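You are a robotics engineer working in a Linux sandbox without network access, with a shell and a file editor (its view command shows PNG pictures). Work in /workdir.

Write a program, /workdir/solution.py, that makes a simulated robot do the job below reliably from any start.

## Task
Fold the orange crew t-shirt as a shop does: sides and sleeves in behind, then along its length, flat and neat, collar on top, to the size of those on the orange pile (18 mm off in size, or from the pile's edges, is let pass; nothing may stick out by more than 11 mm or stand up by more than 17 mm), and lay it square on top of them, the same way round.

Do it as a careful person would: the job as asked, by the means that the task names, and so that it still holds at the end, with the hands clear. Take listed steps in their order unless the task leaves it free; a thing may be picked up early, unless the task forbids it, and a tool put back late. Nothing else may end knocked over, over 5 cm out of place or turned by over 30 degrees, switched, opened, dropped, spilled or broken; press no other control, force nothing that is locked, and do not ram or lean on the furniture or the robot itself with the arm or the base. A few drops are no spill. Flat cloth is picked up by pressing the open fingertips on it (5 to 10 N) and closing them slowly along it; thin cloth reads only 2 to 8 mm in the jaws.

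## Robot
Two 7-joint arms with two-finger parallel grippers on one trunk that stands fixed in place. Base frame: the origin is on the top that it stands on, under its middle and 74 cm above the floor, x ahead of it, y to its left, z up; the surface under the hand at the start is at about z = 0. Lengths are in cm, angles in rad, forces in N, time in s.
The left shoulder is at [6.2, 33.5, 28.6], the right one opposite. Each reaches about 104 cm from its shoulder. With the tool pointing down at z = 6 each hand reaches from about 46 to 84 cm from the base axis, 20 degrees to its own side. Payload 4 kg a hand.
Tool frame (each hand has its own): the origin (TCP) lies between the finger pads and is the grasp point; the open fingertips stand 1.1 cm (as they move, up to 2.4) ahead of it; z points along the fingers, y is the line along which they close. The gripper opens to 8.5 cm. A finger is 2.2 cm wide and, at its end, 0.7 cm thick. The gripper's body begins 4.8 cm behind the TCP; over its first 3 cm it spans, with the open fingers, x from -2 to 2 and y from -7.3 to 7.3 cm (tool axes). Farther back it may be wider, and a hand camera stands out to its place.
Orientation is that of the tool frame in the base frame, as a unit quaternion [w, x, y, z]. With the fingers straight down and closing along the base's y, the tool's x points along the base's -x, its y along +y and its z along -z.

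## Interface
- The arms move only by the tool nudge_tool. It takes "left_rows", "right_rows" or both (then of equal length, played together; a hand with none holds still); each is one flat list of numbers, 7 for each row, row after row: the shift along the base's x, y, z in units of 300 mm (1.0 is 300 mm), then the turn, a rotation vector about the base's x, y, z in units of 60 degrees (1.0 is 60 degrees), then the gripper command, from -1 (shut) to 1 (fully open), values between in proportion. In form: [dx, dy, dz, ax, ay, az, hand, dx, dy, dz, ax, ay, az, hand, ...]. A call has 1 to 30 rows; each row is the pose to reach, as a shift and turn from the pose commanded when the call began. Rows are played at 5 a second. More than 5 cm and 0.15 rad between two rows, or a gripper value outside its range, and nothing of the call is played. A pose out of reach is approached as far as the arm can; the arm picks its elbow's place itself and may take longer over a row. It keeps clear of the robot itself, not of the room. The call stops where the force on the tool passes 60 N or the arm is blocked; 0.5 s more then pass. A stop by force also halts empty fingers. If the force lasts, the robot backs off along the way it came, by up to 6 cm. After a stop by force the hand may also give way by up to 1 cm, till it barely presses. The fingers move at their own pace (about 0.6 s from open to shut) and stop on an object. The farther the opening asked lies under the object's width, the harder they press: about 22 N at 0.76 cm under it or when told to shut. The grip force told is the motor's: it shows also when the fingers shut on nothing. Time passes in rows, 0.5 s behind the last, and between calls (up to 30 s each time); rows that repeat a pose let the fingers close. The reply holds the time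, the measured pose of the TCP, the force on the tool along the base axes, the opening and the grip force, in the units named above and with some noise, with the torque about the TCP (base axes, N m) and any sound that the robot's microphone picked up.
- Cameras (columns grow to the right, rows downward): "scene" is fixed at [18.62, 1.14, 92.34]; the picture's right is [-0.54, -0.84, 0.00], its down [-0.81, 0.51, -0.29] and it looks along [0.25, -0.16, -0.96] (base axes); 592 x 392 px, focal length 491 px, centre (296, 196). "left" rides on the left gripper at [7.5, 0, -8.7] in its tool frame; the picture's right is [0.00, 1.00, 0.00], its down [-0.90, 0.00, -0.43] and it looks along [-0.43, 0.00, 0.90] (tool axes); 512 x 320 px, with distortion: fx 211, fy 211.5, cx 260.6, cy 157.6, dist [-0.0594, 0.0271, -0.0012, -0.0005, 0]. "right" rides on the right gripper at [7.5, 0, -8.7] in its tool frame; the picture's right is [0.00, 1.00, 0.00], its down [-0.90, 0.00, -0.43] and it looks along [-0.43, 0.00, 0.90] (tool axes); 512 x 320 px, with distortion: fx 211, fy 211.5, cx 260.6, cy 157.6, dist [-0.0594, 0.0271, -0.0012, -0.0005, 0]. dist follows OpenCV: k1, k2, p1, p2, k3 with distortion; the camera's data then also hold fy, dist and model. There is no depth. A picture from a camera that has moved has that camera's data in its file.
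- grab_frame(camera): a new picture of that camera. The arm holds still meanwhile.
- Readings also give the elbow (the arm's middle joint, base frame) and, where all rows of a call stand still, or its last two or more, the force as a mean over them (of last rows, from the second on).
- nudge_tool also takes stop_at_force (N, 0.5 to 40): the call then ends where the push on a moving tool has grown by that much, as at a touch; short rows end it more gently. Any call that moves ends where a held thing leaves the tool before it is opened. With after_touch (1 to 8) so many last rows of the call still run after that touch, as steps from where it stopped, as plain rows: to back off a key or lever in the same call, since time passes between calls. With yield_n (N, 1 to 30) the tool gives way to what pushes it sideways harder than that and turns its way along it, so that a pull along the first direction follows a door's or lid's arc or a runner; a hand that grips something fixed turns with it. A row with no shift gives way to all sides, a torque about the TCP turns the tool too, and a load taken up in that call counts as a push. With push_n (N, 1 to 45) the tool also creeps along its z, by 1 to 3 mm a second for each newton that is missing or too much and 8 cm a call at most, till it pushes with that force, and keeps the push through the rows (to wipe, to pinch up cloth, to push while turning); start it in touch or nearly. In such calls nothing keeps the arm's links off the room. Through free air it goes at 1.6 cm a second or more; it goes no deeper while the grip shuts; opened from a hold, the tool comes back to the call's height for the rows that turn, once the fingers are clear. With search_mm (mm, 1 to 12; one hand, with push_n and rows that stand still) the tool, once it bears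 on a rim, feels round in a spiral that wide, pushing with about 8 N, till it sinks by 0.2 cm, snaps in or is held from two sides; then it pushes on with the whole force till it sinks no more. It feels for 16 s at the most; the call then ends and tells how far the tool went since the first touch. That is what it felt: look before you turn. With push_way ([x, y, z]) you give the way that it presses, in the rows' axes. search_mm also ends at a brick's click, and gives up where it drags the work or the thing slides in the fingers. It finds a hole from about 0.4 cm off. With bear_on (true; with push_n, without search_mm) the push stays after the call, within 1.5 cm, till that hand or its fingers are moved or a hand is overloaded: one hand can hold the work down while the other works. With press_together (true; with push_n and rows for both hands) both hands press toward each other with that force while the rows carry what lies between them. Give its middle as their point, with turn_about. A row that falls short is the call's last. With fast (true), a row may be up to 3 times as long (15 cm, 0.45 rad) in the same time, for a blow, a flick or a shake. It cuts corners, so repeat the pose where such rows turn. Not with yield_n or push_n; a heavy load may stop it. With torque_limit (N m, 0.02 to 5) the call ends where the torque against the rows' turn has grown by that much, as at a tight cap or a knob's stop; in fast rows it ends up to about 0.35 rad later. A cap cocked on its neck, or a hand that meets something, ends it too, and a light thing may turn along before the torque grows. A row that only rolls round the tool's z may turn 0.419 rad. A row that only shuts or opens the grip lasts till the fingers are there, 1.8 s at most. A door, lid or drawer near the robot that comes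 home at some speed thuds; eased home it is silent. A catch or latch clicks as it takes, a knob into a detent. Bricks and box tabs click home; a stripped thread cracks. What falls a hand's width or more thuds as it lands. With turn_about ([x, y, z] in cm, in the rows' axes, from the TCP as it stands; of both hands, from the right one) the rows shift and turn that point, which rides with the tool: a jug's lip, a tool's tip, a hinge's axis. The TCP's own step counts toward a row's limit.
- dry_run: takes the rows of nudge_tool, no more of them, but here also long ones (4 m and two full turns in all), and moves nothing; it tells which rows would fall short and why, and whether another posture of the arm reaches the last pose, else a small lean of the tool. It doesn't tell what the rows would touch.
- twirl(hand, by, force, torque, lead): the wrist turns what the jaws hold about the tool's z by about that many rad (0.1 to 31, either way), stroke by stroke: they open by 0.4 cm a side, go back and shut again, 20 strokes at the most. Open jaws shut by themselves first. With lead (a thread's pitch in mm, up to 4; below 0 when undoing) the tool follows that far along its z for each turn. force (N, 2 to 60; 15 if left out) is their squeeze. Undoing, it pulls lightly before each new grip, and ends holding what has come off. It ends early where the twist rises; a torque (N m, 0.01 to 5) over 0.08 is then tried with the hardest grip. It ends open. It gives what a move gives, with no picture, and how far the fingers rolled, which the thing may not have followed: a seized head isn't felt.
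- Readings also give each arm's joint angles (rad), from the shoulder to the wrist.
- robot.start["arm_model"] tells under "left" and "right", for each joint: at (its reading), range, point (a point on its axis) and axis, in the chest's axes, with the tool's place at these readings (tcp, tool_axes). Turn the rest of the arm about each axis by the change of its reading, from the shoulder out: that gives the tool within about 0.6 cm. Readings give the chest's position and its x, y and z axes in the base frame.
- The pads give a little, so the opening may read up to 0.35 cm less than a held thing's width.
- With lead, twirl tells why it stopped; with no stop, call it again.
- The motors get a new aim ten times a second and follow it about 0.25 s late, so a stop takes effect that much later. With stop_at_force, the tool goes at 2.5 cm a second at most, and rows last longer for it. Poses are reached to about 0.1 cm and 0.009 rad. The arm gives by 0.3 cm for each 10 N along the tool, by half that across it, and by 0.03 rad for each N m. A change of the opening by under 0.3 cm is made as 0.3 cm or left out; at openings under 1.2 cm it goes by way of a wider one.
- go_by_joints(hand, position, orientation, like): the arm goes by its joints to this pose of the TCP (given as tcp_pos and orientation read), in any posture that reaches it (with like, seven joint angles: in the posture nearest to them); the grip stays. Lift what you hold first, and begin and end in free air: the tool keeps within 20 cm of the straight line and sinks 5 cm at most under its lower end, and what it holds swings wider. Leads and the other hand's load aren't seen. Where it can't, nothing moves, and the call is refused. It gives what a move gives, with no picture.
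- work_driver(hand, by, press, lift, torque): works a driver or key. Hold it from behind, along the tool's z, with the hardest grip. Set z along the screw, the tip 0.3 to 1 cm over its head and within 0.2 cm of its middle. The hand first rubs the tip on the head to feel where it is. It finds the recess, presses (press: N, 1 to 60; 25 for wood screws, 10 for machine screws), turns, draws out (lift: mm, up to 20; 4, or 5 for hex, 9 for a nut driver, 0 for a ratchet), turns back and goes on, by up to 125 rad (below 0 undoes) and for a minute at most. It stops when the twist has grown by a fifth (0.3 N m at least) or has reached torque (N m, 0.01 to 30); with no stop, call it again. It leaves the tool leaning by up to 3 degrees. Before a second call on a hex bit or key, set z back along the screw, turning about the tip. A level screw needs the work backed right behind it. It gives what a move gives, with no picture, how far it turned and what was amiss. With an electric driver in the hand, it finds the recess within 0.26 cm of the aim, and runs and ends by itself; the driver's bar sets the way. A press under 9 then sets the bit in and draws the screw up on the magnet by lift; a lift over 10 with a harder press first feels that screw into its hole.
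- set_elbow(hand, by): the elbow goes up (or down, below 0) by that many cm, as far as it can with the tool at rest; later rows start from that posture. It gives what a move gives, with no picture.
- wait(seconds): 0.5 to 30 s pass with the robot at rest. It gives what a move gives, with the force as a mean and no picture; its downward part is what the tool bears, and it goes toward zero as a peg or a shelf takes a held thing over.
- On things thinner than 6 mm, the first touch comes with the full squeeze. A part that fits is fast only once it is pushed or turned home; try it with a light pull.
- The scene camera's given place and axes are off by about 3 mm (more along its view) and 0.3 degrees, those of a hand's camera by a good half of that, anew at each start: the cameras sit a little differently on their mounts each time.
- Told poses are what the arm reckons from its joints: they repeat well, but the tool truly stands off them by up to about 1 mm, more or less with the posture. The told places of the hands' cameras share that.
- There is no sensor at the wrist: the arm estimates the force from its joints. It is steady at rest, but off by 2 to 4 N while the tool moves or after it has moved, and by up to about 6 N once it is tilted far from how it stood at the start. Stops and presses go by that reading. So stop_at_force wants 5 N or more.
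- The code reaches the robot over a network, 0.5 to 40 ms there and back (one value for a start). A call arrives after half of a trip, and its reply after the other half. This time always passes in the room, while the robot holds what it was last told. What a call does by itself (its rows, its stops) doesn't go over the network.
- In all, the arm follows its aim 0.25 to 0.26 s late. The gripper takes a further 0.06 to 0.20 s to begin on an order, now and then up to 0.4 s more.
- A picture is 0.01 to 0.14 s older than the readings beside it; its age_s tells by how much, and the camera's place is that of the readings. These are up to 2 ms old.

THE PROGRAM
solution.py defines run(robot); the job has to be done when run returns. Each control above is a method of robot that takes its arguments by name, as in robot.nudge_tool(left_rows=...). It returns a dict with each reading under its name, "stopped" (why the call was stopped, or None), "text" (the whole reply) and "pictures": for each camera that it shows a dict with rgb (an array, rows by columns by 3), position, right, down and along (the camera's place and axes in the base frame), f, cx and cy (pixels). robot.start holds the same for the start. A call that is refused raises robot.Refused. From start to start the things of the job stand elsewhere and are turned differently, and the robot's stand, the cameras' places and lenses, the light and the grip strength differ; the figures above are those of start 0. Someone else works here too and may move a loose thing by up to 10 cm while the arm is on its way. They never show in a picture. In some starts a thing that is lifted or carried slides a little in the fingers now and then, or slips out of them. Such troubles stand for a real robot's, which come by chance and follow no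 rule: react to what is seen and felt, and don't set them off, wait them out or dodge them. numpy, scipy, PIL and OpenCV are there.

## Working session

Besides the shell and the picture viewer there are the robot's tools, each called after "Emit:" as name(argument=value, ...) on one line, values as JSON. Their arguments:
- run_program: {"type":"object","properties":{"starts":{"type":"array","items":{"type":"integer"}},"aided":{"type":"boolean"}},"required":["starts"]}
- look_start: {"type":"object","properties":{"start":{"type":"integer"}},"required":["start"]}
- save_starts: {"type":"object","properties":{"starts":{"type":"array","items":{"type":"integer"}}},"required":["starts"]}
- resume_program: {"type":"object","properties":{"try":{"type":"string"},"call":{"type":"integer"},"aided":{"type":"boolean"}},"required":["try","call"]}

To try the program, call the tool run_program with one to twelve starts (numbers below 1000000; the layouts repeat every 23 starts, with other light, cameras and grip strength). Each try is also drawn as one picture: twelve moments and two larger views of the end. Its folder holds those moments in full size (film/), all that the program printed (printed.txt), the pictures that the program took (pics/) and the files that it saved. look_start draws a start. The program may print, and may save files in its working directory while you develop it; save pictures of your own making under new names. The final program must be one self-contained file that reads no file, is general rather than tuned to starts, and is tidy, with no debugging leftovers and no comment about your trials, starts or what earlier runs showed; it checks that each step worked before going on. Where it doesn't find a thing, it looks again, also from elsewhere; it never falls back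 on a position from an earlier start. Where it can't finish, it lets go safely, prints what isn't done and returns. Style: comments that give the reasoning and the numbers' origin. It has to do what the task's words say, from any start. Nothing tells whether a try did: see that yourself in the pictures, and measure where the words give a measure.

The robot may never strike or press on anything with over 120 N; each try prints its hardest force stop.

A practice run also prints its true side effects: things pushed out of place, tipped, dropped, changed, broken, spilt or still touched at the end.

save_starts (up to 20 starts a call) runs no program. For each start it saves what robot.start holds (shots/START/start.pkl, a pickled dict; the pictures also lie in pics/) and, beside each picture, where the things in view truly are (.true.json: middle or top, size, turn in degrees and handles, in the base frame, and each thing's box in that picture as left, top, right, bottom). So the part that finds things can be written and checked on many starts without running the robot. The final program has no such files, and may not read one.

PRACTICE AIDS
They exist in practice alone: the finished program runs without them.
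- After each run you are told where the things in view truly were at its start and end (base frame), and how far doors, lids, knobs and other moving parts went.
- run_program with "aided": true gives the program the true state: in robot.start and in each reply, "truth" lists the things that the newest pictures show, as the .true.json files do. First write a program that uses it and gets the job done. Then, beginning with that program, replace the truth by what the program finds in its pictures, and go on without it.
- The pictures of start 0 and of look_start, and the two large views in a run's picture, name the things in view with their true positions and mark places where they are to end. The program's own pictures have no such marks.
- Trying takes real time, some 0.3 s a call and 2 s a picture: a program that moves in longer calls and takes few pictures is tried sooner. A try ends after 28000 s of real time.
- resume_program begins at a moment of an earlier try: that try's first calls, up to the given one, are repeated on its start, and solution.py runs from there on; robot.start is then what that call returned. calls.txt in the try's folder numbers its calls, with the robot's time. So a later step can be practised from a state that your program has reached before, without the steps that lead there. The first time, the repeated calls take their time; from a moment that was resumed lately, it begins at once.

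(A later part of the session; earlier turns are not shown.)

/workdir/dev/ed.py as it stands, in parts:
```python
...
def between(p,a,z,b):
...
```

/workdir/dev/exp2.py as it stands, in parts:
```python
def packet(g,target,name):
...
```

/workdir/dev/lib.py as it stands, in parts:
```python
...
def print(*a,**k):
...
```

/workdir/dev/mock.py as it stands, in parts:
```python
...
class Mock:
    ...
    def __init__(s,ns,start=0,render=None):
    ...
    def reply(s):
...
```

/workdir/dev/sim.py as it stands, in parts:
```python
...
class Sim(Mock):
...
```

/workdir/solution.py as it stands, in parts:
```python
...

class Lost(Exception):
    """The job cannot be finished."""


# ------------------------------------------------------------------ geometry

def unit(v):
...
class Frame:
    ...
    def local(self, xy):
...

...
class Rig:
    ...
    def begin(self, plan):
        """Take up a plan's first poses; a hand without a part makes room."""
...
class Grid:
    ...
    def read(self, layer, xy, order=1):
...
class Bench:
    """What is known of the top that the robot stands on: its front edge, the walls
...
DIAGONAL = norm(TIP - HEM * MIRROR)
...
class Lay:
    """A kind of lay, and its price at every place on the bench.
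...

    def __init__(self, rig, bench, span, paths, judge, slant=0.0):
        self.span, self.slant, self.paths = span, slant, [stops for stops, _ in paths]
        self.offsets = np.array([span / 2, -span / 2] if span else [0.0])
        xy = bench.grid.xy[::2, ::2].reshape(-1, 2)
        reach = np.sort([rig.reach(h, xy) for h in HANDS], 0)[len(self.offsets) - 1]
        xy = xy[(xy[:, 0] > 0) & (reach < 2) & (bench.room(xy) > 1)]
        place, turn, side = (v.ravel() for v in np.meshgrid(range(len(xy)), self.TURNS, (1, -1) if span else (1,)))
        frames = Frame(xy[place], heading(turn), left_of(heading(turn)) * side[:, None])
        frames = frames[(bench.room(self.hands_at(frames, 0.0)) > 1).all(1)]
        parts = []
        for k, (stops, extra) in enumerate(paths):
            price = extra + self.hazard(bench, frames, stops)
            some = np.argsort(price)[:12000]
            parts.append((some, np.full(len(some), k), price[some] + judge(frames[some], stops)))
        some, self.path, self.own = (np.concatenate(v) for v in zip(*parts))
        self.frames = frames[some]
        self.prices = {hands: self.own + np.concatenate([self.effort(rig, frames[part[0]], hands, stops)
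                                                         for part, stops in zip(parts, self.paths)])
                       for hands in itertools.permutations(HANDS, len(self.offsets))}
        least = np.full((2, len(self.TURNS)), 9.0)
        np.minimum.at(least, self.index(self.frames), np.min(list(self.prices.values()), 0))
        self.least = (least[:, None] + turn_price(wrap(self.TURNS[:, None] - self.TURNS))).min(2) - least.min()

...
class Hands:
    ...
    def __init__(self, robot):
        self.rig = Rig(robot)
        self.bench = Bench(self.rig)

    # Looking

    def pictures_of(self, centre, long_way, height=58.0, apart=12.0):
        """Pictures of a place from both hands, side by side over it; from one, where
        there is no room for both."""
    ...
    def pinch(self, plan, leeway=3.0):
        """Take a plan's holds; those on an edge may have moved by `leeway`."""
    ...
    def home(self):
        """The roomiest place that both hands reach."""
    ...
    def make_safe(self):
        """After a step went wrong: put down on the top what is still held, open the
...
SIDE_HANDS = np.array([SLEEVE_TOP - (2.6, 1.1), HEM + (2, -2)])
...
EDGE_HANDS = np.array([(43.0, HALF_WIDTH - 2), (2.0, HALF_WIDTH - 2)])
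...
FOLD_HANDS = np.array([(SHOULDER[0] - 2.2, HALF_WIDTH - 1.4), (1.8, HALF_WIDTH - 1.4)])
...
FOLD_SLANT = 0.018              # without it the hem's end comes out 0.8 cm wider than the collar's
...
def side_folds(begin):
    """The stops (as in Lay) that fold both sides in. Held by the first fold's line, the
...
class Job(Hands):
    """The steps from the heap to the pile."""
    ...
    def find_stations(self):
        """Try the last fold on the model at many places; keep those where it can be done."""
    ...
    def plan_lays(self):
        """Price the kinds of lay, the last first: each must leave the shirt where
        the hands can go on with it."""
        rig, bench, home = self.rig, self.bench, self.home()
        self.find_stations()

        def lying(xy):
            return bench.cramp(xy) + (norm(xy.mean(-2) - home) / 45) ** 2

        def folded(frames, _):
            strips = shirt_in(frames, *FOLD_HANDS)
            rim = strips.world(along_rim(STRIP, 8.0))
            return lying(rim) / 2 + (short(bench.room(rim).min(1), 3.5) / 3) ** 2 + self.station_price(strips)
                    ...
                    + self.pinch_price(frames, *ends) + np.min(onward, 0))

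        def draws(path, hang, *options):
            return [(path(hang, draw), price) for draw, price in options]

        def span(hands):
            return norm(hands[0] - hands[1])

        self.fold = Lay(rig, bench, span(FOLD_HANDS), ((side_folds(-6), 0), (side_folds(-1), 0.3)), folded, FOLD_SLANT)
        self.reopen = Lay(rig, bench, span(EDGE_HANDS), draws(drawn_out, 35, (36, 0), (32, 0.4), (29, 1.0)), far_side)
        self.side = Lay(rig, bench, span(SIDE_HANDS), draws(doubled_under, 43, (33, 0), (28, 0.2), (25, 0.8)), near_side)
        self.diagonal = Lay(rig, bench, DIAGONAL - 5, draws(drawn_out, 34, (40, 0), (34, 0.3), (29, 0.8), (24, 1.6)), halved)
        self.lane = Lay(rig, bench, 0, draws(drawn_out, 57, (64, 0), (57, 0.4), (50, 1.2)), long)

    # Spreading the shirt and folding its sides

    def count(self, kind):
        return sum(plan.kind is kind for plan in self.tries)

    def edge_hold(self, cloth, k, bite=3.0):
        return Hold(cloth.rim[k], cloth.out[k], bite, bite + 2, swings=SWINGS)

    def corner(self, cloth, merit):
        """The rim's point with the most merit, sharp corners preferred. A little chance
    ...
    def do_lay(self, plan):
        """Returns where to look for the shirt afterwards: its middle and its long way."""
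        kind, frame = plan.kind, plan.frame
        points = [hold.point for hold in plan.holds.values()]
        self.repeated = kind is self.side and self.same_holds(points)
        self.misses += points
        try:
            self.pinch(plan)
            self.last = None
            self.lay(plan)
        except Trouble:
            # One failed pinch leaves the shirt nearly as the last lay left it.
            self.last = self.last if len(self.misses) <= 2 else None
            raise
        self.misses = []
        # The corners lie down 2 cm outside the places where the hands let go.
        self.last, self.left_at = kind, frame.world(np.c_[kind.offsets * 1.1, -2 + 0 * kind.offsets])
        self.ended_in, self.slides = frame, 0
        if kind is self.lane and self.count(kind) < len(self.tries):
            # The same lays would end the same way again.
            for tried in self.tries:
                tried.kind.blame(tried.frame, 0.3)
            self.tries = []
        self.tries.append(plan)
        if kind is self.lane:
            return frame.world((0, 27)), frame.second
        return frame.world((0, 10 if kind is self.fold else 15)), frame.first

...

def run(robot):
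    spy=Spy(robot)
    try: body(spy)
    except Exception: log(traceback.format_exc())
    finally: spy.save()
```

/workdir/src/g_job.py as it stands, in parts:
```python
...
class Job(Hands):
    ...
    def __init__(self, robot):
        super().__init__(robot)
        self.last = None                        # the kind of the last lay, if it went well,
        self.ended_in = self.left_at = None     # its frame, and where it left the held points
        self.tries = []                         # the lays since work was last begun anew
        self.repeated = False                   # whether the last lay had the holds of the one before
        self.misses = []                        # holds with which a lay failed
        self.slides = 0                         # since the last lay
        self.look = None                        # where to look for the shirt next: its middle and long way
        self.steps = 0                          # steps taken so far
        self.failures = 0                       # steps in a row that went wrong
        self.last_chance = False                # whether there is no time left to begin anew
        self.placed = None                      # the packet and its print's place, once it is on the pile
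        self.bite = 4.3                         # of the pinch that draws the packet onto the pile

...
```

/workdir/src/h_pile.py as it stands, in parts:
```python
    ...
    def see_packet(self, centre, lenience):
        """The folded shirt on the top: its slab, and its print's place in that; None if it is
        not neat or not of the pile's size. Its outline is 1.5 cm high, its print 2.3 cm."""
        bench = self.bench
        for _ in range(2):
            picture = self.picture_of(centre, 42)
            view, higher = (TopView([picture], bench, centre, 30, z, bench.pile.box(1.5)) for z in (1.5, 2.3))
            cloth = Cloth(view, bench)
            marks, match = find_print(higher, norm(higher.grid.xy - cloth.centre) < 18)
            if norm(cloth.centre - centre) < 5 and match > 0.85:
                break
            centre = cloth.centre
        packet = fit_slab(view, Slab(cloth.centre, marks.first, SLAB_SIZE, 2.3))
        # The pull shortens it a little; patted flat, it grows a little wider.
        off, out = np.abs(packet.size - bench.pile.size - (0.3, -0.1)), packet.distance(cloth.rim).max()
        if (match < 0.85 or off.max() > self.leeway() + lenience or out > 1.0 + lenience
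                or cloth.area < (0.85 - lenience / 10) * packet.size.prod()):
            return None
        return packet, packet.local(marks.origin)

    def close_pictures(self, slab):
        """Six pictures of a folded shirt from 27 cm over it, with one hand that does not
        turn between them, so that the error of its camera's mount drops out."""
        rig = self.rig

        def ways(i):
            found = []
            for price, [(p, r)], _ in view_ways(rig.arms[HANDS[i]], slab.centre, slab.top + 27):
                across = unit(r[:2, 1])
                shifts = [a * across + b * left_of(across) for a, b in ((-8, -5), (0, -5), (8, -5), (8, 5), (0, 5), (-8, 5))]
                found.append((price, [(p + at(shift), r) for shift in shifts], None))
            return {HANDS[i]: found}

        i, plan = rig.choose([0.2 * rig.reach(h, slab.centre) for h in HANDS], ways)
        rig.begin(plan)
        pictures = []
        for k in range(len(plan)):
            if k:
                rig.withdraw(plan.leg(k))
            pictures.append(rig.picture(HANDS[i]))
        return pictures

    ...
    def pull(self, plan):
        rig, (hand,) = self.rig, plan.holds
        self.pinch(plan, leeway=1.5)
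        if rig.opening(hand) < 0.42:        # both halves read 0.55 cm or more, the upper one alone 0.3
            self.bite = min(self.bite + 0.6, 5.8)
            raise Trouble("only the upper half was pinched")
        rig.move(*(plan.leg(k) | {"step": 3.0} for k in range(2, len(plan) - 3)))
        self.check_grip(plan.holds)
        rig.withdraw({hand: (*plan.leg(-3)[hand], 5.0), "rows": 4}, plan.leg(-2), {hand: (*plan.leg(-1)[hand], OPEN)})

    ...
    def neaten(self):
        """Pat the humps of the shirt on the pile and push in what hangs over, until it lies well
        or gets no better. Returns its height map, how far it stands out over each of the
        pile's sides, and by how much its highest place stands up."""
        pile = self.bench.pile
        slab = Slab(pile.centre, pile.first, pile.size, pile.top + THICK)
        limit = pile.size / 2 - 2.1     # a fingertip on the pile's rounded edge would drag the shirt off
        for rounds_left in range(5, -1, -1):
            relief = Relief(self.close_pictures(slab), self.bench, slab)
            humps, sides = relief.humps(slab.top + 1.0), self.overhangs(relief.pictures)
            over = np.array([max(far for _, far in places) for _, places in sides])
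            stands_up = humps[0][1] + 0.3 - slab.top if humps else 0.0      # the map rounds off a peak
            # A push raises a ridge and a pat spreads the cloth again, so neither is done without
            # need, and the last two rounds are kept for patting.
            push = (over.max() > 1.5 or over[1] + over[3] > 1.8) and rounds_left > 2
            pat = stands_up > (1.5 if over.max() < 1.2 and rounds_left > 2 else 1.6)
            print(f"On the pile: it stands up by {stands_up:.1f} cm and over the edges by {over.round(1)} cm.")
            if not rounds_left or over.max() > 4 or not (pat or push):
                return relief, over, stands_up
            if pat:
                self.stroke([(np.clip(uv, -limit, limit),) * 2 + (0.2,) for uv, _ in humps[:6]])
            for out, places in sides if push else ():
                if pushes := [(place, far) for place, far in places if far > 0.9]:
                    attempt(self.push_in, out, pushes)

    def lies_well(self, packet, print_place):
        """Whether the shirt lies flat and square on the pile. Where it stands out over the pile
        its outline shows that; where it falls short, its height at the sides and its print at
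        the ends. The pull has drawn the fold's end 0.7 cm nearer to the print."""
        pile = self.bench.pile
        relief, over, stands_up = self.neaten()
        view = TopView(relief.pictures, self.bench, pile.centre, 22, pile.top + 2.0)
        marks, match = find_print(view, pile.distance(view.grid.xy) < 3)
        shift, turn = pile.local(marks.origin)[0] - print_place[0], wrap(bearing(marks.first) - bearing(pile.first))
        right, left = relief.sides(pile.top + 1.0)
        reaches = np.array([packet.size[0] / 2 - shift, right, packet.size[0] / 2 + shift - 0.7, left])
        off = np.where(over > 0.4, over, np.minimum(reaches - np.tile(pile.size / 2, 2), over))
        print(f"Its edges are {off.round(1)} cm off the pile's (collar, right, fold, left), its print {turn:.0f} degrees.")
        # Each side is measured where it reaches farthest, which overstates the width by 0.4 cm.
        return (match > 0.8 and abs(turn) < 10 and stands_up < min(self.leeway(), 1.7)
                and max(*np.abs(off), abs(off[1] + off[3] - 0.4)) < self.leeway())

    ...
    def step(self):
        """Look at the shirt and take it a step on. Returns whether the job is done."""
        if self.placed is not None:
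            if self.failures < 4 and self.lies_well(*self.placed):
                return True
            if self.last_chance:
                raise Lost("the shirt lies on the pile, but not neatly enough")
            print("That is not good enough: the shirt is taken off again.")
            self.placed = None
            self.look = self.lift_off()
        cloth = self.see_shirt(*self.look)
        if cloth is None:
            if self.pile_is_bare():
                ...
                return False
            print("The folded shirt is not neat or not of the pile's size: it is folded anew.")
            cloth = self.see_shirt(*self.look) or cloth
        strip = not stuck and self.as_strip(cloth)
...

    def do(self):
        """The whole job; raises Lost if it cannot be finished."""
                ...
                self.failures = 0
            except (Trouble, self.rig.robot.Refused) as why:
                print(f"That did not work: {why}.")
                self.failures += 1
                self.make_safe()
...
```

```bash
cd /workdir; cat > /tmp/e2.py <<'X'
import sys,re; sys.path.insert(0,'dev'); from ed import *
H='src/h_pile.py'
sub(F,'''    def __init__(self, rig, bench, span, paths, judge, slant=0.0):
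        self.span, self.slant, self.paths = span, slant, [stops for stops, _ in paths]
''','''    def __init__(self, purpose, bench, span, paths, judge, slant=0.0):
        rig = bench.rig
        self.purpose, self.span, self.slant = purpose, span, slant
        self.paths = [stops for stops, _ in paths]
''')
between(G,'        self.fold = Lay(rig','''
    # Spreading the shirt''','''        self.fold = Lay("folding the sides in", bench, span(FOLD_HANDS),
                        ((side_folds(-6), 0), (side_folds(-1), 0.3)), folded, FOLD_SLANT)
        self.reopen = Lay("opening the side folds again", bench, span(EDGE_HANDS),
                          draws(drawn_out, 35, (36, 0), (32, 0.4), (29, 1.0)), far_side)
        self.side = Lay("spreading the shirt by one side", bench, span(SIDE_HANDS),
                        draws(doubled_under, 43, (33, 0), (28, 0.2), (25, 0.8)), near_side)
        self.diagonal = Lay("spreading the shirt by opposite corners", bench, DIAGONAL - 5,
                            draws(drawn_out, 34, (40, 0), (34, 0.3), (29, 0.8), (24, 1.6)), halved)
        self.lane = Lay("drawing the shirt out by one point", bench, 0,
                        draws(drawn_out, 57, (64, 0), (57, 0.4), (50, 1.2)), long)
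''')
sub(G,'''        rig, bench, home = self.rig, self.bench, self.home()
        self.find_stations()''','''        bench, home = self.bench, self.home()
        self.find_stations()''')
sub(F,'''        self.bench = Bench(self.rig)

''','''        self.bench = Bench(self.rig)

    def tell(self, words):
        print(f"{self.rig.reply['time']:5.0f} s: {words}")

''')
sub(G,'''        self.misses += points
''','''        self.misses += points
        self.tell(kind.purpose)
''')
sub(G,'''        self.slides = 0
        self.pinch(plan)''','''        self.slides = 0
        self.tell("folding the shirt along its length")
        self.pinch(plan)''')
sub(F,'''        rig = self.rig
        rig.begin(plan)
        heights = self.press''','''        rig = self.rig
        self.tell("sliding the shirt")
        rig.begin(plan)
        heights = self.press''')
sub(H,'''        self.pinch(plan, leeway=1.5)''','''        self.tell("drawing the shirt onto the pile")
        self.pinch(plan, leeway=1.5)''')
sub(H,'''print(f"On the pile: it stands up by {stands_up:.1f} cm and over the edges by {over.round(1)} cm.")''','''self.tell(f"it stands up by {stands_up:.2f} cm and over the pile's edges by {over.round(1)} cm")''')
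sub(H,'''print(f"Its edges are {off.round(1)} cm off the pile's (collar, right, fold, left), its print {turn:.0f} degrees.")''','''self.tell(f"collar, right, fold and left are {off.round(1)} cm off, the print {turn:.0f} degrees")''')
sub(H,'''print("That is not good enough: the shirt is taken off again.")''','''self.tell("that is not neat enough; the shirt is taken off again")''')
sub(H,'''            print("The folded shirt is not neat or not of the pile's size: it is folded anew.")
''','''            self.tell("that is not neat or not of the pile's size; the shirt is folded anew")
''')
sub(H,'''        if (match < 0.85 or off.max()''','''        self.tell(f"folded, it measures {packet.size.round(1)} cm; the pile {bench.pile.size.round(1)} cm")
        if (match < 0.85 or off.max()''')
sub(H,'''            except (Trouble, self.rig.robot.Refused) as why:
                print(f"That did not work: {why}.")
''','''            except (Trouble, self.rig.robot.Refused, *UNREADABLE) as why:
                self.tell(f"that did not work: {why}")
''')
sub(A,'''class Lost(Exception):
    """The job cannot be finished."""
''','''class Lost(Exception):
    """The job cannot be finished."""


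UNREADABLE = (ValueError, IndexError, cv2.error)    # what a picture raises that lacks an outline
''')
open('src/z_run.py','w').write('''

def run(robot):
    job = Job(robot)
    try:
        job.do()
    except (Lost, Trouble, robot.Refused, *UNREADABLE) as why:
        with contextlib.suppress(robot.Refused):
            job.make_safe()
        job.tell(f"NOT DONE: {why}")
    else:
        job.tell("done: the shirt lies folded on the pile")
''')
s=open(A).read()
open(A,'w').write('''"""Fold the orange t-shirt and lay it on the orange pile.

The program works in steps. Each begins with a look at the shirt, and what shows decides what
is done next; so a step that has failed is simply done again, or an earlier one:

1. The heap is hung from one point and drawn out long, then from its far end. That brings two
   opposite corners to light.
2. Hung from those two, and then from the ends of one side, the shirt falls open.
3. Held along the line of the first side fold, it is laid down in a Z, which folds both
   sides and sleeves in behind.
4. Lifted by its middle line and carried over the hem, it is folded along its length.
5. It is measured, slid next to the pile, drawn onto it, patted flat, and measured again.

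The top is cramped, so places and postures are chosen by price and rehearsed on a model of the
arms before anything moves. Lengths are in cm, turns in degrees, joint angles in rad.
"""
'''+s)
X
python3 /tmp/e2.py
cat > dev/final.sh <<'X'
#!/bin/bash
cd /workdir; cat src/*.py > solution.py; python3 -c "import ast;ast.parse(open('solution.py').read())"; python3 -m pyflakes solution.py 2>/dev/null
X
chmod +x dev/final.sh; dev/final.sh; cat dev/hooks.py; cat dev/mock.py | head -80; which pyflakes flake8 ruff black
```

```text
def put(f,poly,up=True): m.poly=f.world(poly); m.marks=Frame(f.world((36.4,0)),-f.first,f.second) if up else None
def lay(r,j,plan):
    f,k=plan.frame,plan.kind; d=max(f.local(p[:2])[1] for P in plan.poses.values() for p,_ in P[4:5]); m.slab=None
    if k is j.lane: put(f,[(0,-1),(7,15),(7,40),(0,min(56,d-5)),(-7,40),(-7,15)],0)
    elif k is j.diagonal:
        g=Frame(f.origin,f.first*np.random.choice([1,-1]),-f.second); s=shirt_in(g,HEM*MIRROR,TIP)
        uv=f.local(s.world(along_rim(OUTLINE[3:]))); uv[:,1]=np.maximum(uv[:,1]+min(d-36,0),np.minimum(uv[:,1],3*(1-abs(uv[:,0])/32)+1)); put(f,uv,0)
    elif k is j.side:
        s=shirt_in(f,*SIDE_HANDS); m.sides=getattr(m,'sides',0)+1
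        put(s,np.array([(u,np.clip(v,-9,18)) for u,v in along_rim(OUTLINE)]),m.sides>1)
    else: put(shirt_in(f,*FOLD_HANDS),STRIP)
def slide(r,j,plan):
    f=plan.frame
    if m.slab is None: put(f,STRIP)
    else: m.slab=Slab(f.origin,f.first,(24.4,21.3),2.8)
def tuck(r,j,*a):
    if not j.slides: m.slab=Slab(*r,(24.4,21.3),2.8); m.poly=m.marks=None
def pull(f,j,*a): m.slab=Slab(m.pile.centre,m.pile.along,(24.4,21.3),6.9)
hook('lay',lay); hook('slide',slide); hook('fold_length',tuck); hook('pull',pull)
# kinematic stand-in for the robot, to catch coding errors before a real try
import pickle,sys,os,numpy as np
from scipy.spatial.transform import Rotation
class Mock:
    class Refused(Exception): pass
    def __init__(s,ns,start=0,render=None):
        import json
        s.start=pickle.load(open(f'/workdir/shots/{start}/start.pkl','rb')); s.ns=ns; s.render=render
        s.start['truth']=sum([json.load(open(f'/workdir/shots/{start}/pics/000_{c}.true.json'))['things'] for c in('scene','left','right')],[])
        s.A={h:ns['Arm'](s.start,h) for h in('left','right')}; s.q={h:np.array([s.start[h+'_joint angles']]) for h in s.A}; s.w={h:8.5 for h in s.A}; s.t=0
    def reply(s):
        r={'time':round(s.t,1),'stopped':None,'text':''}
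        for h in s.A:
            p,R=(v[0] for v in s.A[h].forward(s.q[h])[:2]); x,y,z,w=Rotation.from_matrix(R).as_quat()
            r.update({h+'_tcp_pos':p.tolist(),h+'_orientation':[w,x,y,z],h+'_joint angles':s.q[h][0].tolist(),h+'_opening':max(s.w[h],.5),h+'_wrist_force':[0,0,0],h+'_finger_force':20})
        return r
    def nudge_tool(s,left_rows=None,right_rows=None,**k):
        for h,rows in(('left',left_rows),('right',right_rows)):
            if rows is None: continue
            rows=np.reshape(rows,(-1,7)); assert len(rows)<=30
            p,R=(v[0] for v in s.A[h].forward(s.q[h])[:2])
            for row in rows:
                s.q[h]=s.A[h].follow(s.q[h],(p+row[:3]*30)[None],(Rotation.from_rotvec(row[3:6]*np.pi/3).as_matrix()@R)[None],4); s.w[h]=(row[6]+1)*4.25
            n=len(rows)
        s.t+=n*.2+.5
        return s.reply()
    def go_by_joints(s,hand,position,orientation,like):
        s.t+=1+2.2*np.abs(s.q[hand]-like).max(); s.q[hand]=np.array([like]); return s.reply()
    def wait(s,seconds): s.t+=seconds; return s.reply()
    def grab_frame(s,camera):
        return {'pictures':{camera:s.render(s,camera) if s.render else s.start['pictures'][camera]}}
if __name__=='__main__':
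    os.makedirs('/tmp/mock_start0',exist_ok=True); os.chdir('/tmp/mock_start0'); open('log.txt','w')
    ns={}; exec(compile(open('/workdir/solution.py').read(),'solution.py','exec'),ns); ns['run'](Mock(ns))
    print(''.join(l[:160].rstrip()+'\n' for l in open('log.txt').readlines()[-14:]))which: no pyflakes in (/usr/local/sbin:/usr/local/bin:/usr/sbin:/usr/bin:/sbin:/bin)
which: no flake8 in (/usr/local/sbin:/usr/local/bin:/usr/sbin:/usr/bin:/sbin:/bin)
which: no ruff in (/usr/local/sbin:/usr/local/bin:/usr/sbin:/usr/bin:/sbin:/bin)
which: no black in (/usr/local/sbin:/usr/local/bin:/usr/sbin:/usr/bin:/sbin:/bin)
```

```bash
cd /workdir/dev; cat > sim2.py <<'X'
from sim import *
import io,contextlib
def go2(L):
    os.makedirs(f'/tmp/mock_start{L}',exist_ok=True); os.chdir(f'/tmp/mock_start{L}')
    ns={}; exec(compile(open('/workdir/solution.py').read(),'solution.py','exec'),ns); m=Sim(ns,L); J=ns['Job']; ns['MOST_STEPS']=16; ns['UNREADABLE']=()
    def hook(name,f):
        old=getattr(J,name)
        def new(self,*a,**k):
            r=old(self,*a,**k); f(r,self,*a); return r
        setattr(J,name,new)
    exec(open('/workdir/dev/hooks.py').read(),{**ns,'hook':hook,'m':m})
    class R:
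        n=0
        def __init__(s,pics,b,slab): s.pictures=pics; R.n+=1
        def humps(s,o): return [(np.array([-5,10.]),8.0),(np.array([10,-8.]),7.5)] if R.n<3 else []
        def sides(s,o): return 10.5,10.5
    ns['Relief']=R
    old=J.overhangs
    J.overhangs=lambda s,p:[(o,[(uv,f+(1.7 if R.n==1 and o[1] else 0)) for uv,f in pl]) for o,pl in old(s,p)]
    hook('stroke',lambda r,j,*a:j.tell('stroke '+str([np.round(j.bench.pile.local(j.bench.pile.centre+j.rig.aim[h][1][:2,1]),1) for h in('left','right')])))
    hook('push_in',lambda r,j,*a:j.tell('push'))
    t=time.time(); out=io.StringIO()
    with contextlib.redirect_stdout(out): ns['run'](m)
    return f'== {L} {time.time()-t:.0f}s\n'+out.getvalue()
if __name__=='__main__':
    from multiprocessing import Pool
    with Pool(2) as p:
        for r in p.imap(go2,[int(x) for x in sys.argv[1].split(',')]): print(r,end='',flush=True)
X
export OMP_NUM_THREADS=1; timeout 500 python3 sim2.py 0,13
```

```text
== 0 138s
   26 s: drawing the shirt out by one point
   54 s: spreading the shirt by opposite corners
   85 s: spreading the shirt by one side
  117 s: spreading the shirt by one side
  147 s: folding the sides in
  179 s: folding the shirt along its length
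  216 s: folded, it measures [24. 21.] cm; the pile [24.5 21.7] cm
  216 s: sliding the shirt
  246 s: folded, it measures [24. 21.] cm; the pile [24.5 21.7] cm
  252 s: sliding the shirt
  271 s: folded, it measures [24. 21.] cm; the pile [24.5 21.7] cm
  271 s: drawing the shirt onto the pile
  292 s: stroke [array([-1., -0.]), array([-0.4, -0.9])]
  305 s: it stands up by 2.15 cm and over the pile's edges by [0.  1.7 0.1 1.7] cm
  322 s: stroke [array([-0.1, -1. ]), array([1., 0.])]
  348 s: push
  372 s: push
  392 s: it stands up by 2.15 cm and over the pile's edges by [0. 0. 0. 0.] cm
  410 s: stroke [array([-0.1, -1. ]), array([1., 0.])]
  418 s: it stands up by 0.00 cm and over the pile's edges by [0.  0.  0.1 0. ] cm
  418 s: collar, right, fold and left are [-0.3 -0.3 -0.9 -0.3] cm off, the print 0 degrees
  418 s: done: the shirt lies folded on the pile
== 13 138s
   22 s: drawing the shirt out by one point
   52 s: spreading the shirt by opposite corners
   84 s: spreading the shirt by one side
  116 s: spreading the shirt by one side
  146 s: folding the sides in
  181 s: sliding the shirt
  206 s: folding the shirt along its length
  245 s: folded, it measures [24. 21.] cm; the pile [24.5 21.7] cm
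  247 s: sliding the shirt
  269 s: folded, it measures [24. 21.] cm; the pile [24.5 21.7] cm
  269 s: sliding the shirt
  286 s: folded, it measures [24. 21.] cm; the pile [24.5 21.7] cm
  286 s: drawing the shirt onto the pile
  306 s: stroke [array([-1.,  0.]), array([ 0.8, -0.6])]
  315 s: it stands up by 2.15 cm and over the pile's edges by [0.1 1.7 0.  1.7] cm
  326 s: stroke [array([ 1., -0.]), array([ 0.8, -0.6])]
  349 s: push
  372 s: push
  380 s: it stands up by 2.15 cm and over the pile's edges by [0. 0. 0. 0.] cm
  390 s: stroke [array([ 1., -0.]), array([ 0.8, -0.6])]
  397 s: it stands up by 0.00 cm and over the pile's edges by [0.  0.  0.1 0. ] cm
  397 s: collar, right, fold and left are [-0.2 -0.3 -0.9 -0.3] cm off, the print -0 degrees
  397 s: done: the shirt lies folded on the pile
```

```bash
cd /workdir; dev/final.sh; cp solution.py old/solution_F1.py; cp -r src old/src_F1; grep -n "open(\|truth\|pickle" solution.py; wc solution.py
```

```text
2020:    def plan_open(self, cloth, ends, kind):
2028:    def plan_reopen(self, cloth):
2070:            plan = self.plan_reopen(cloth)
  2521  17313 136203 solution.py
```

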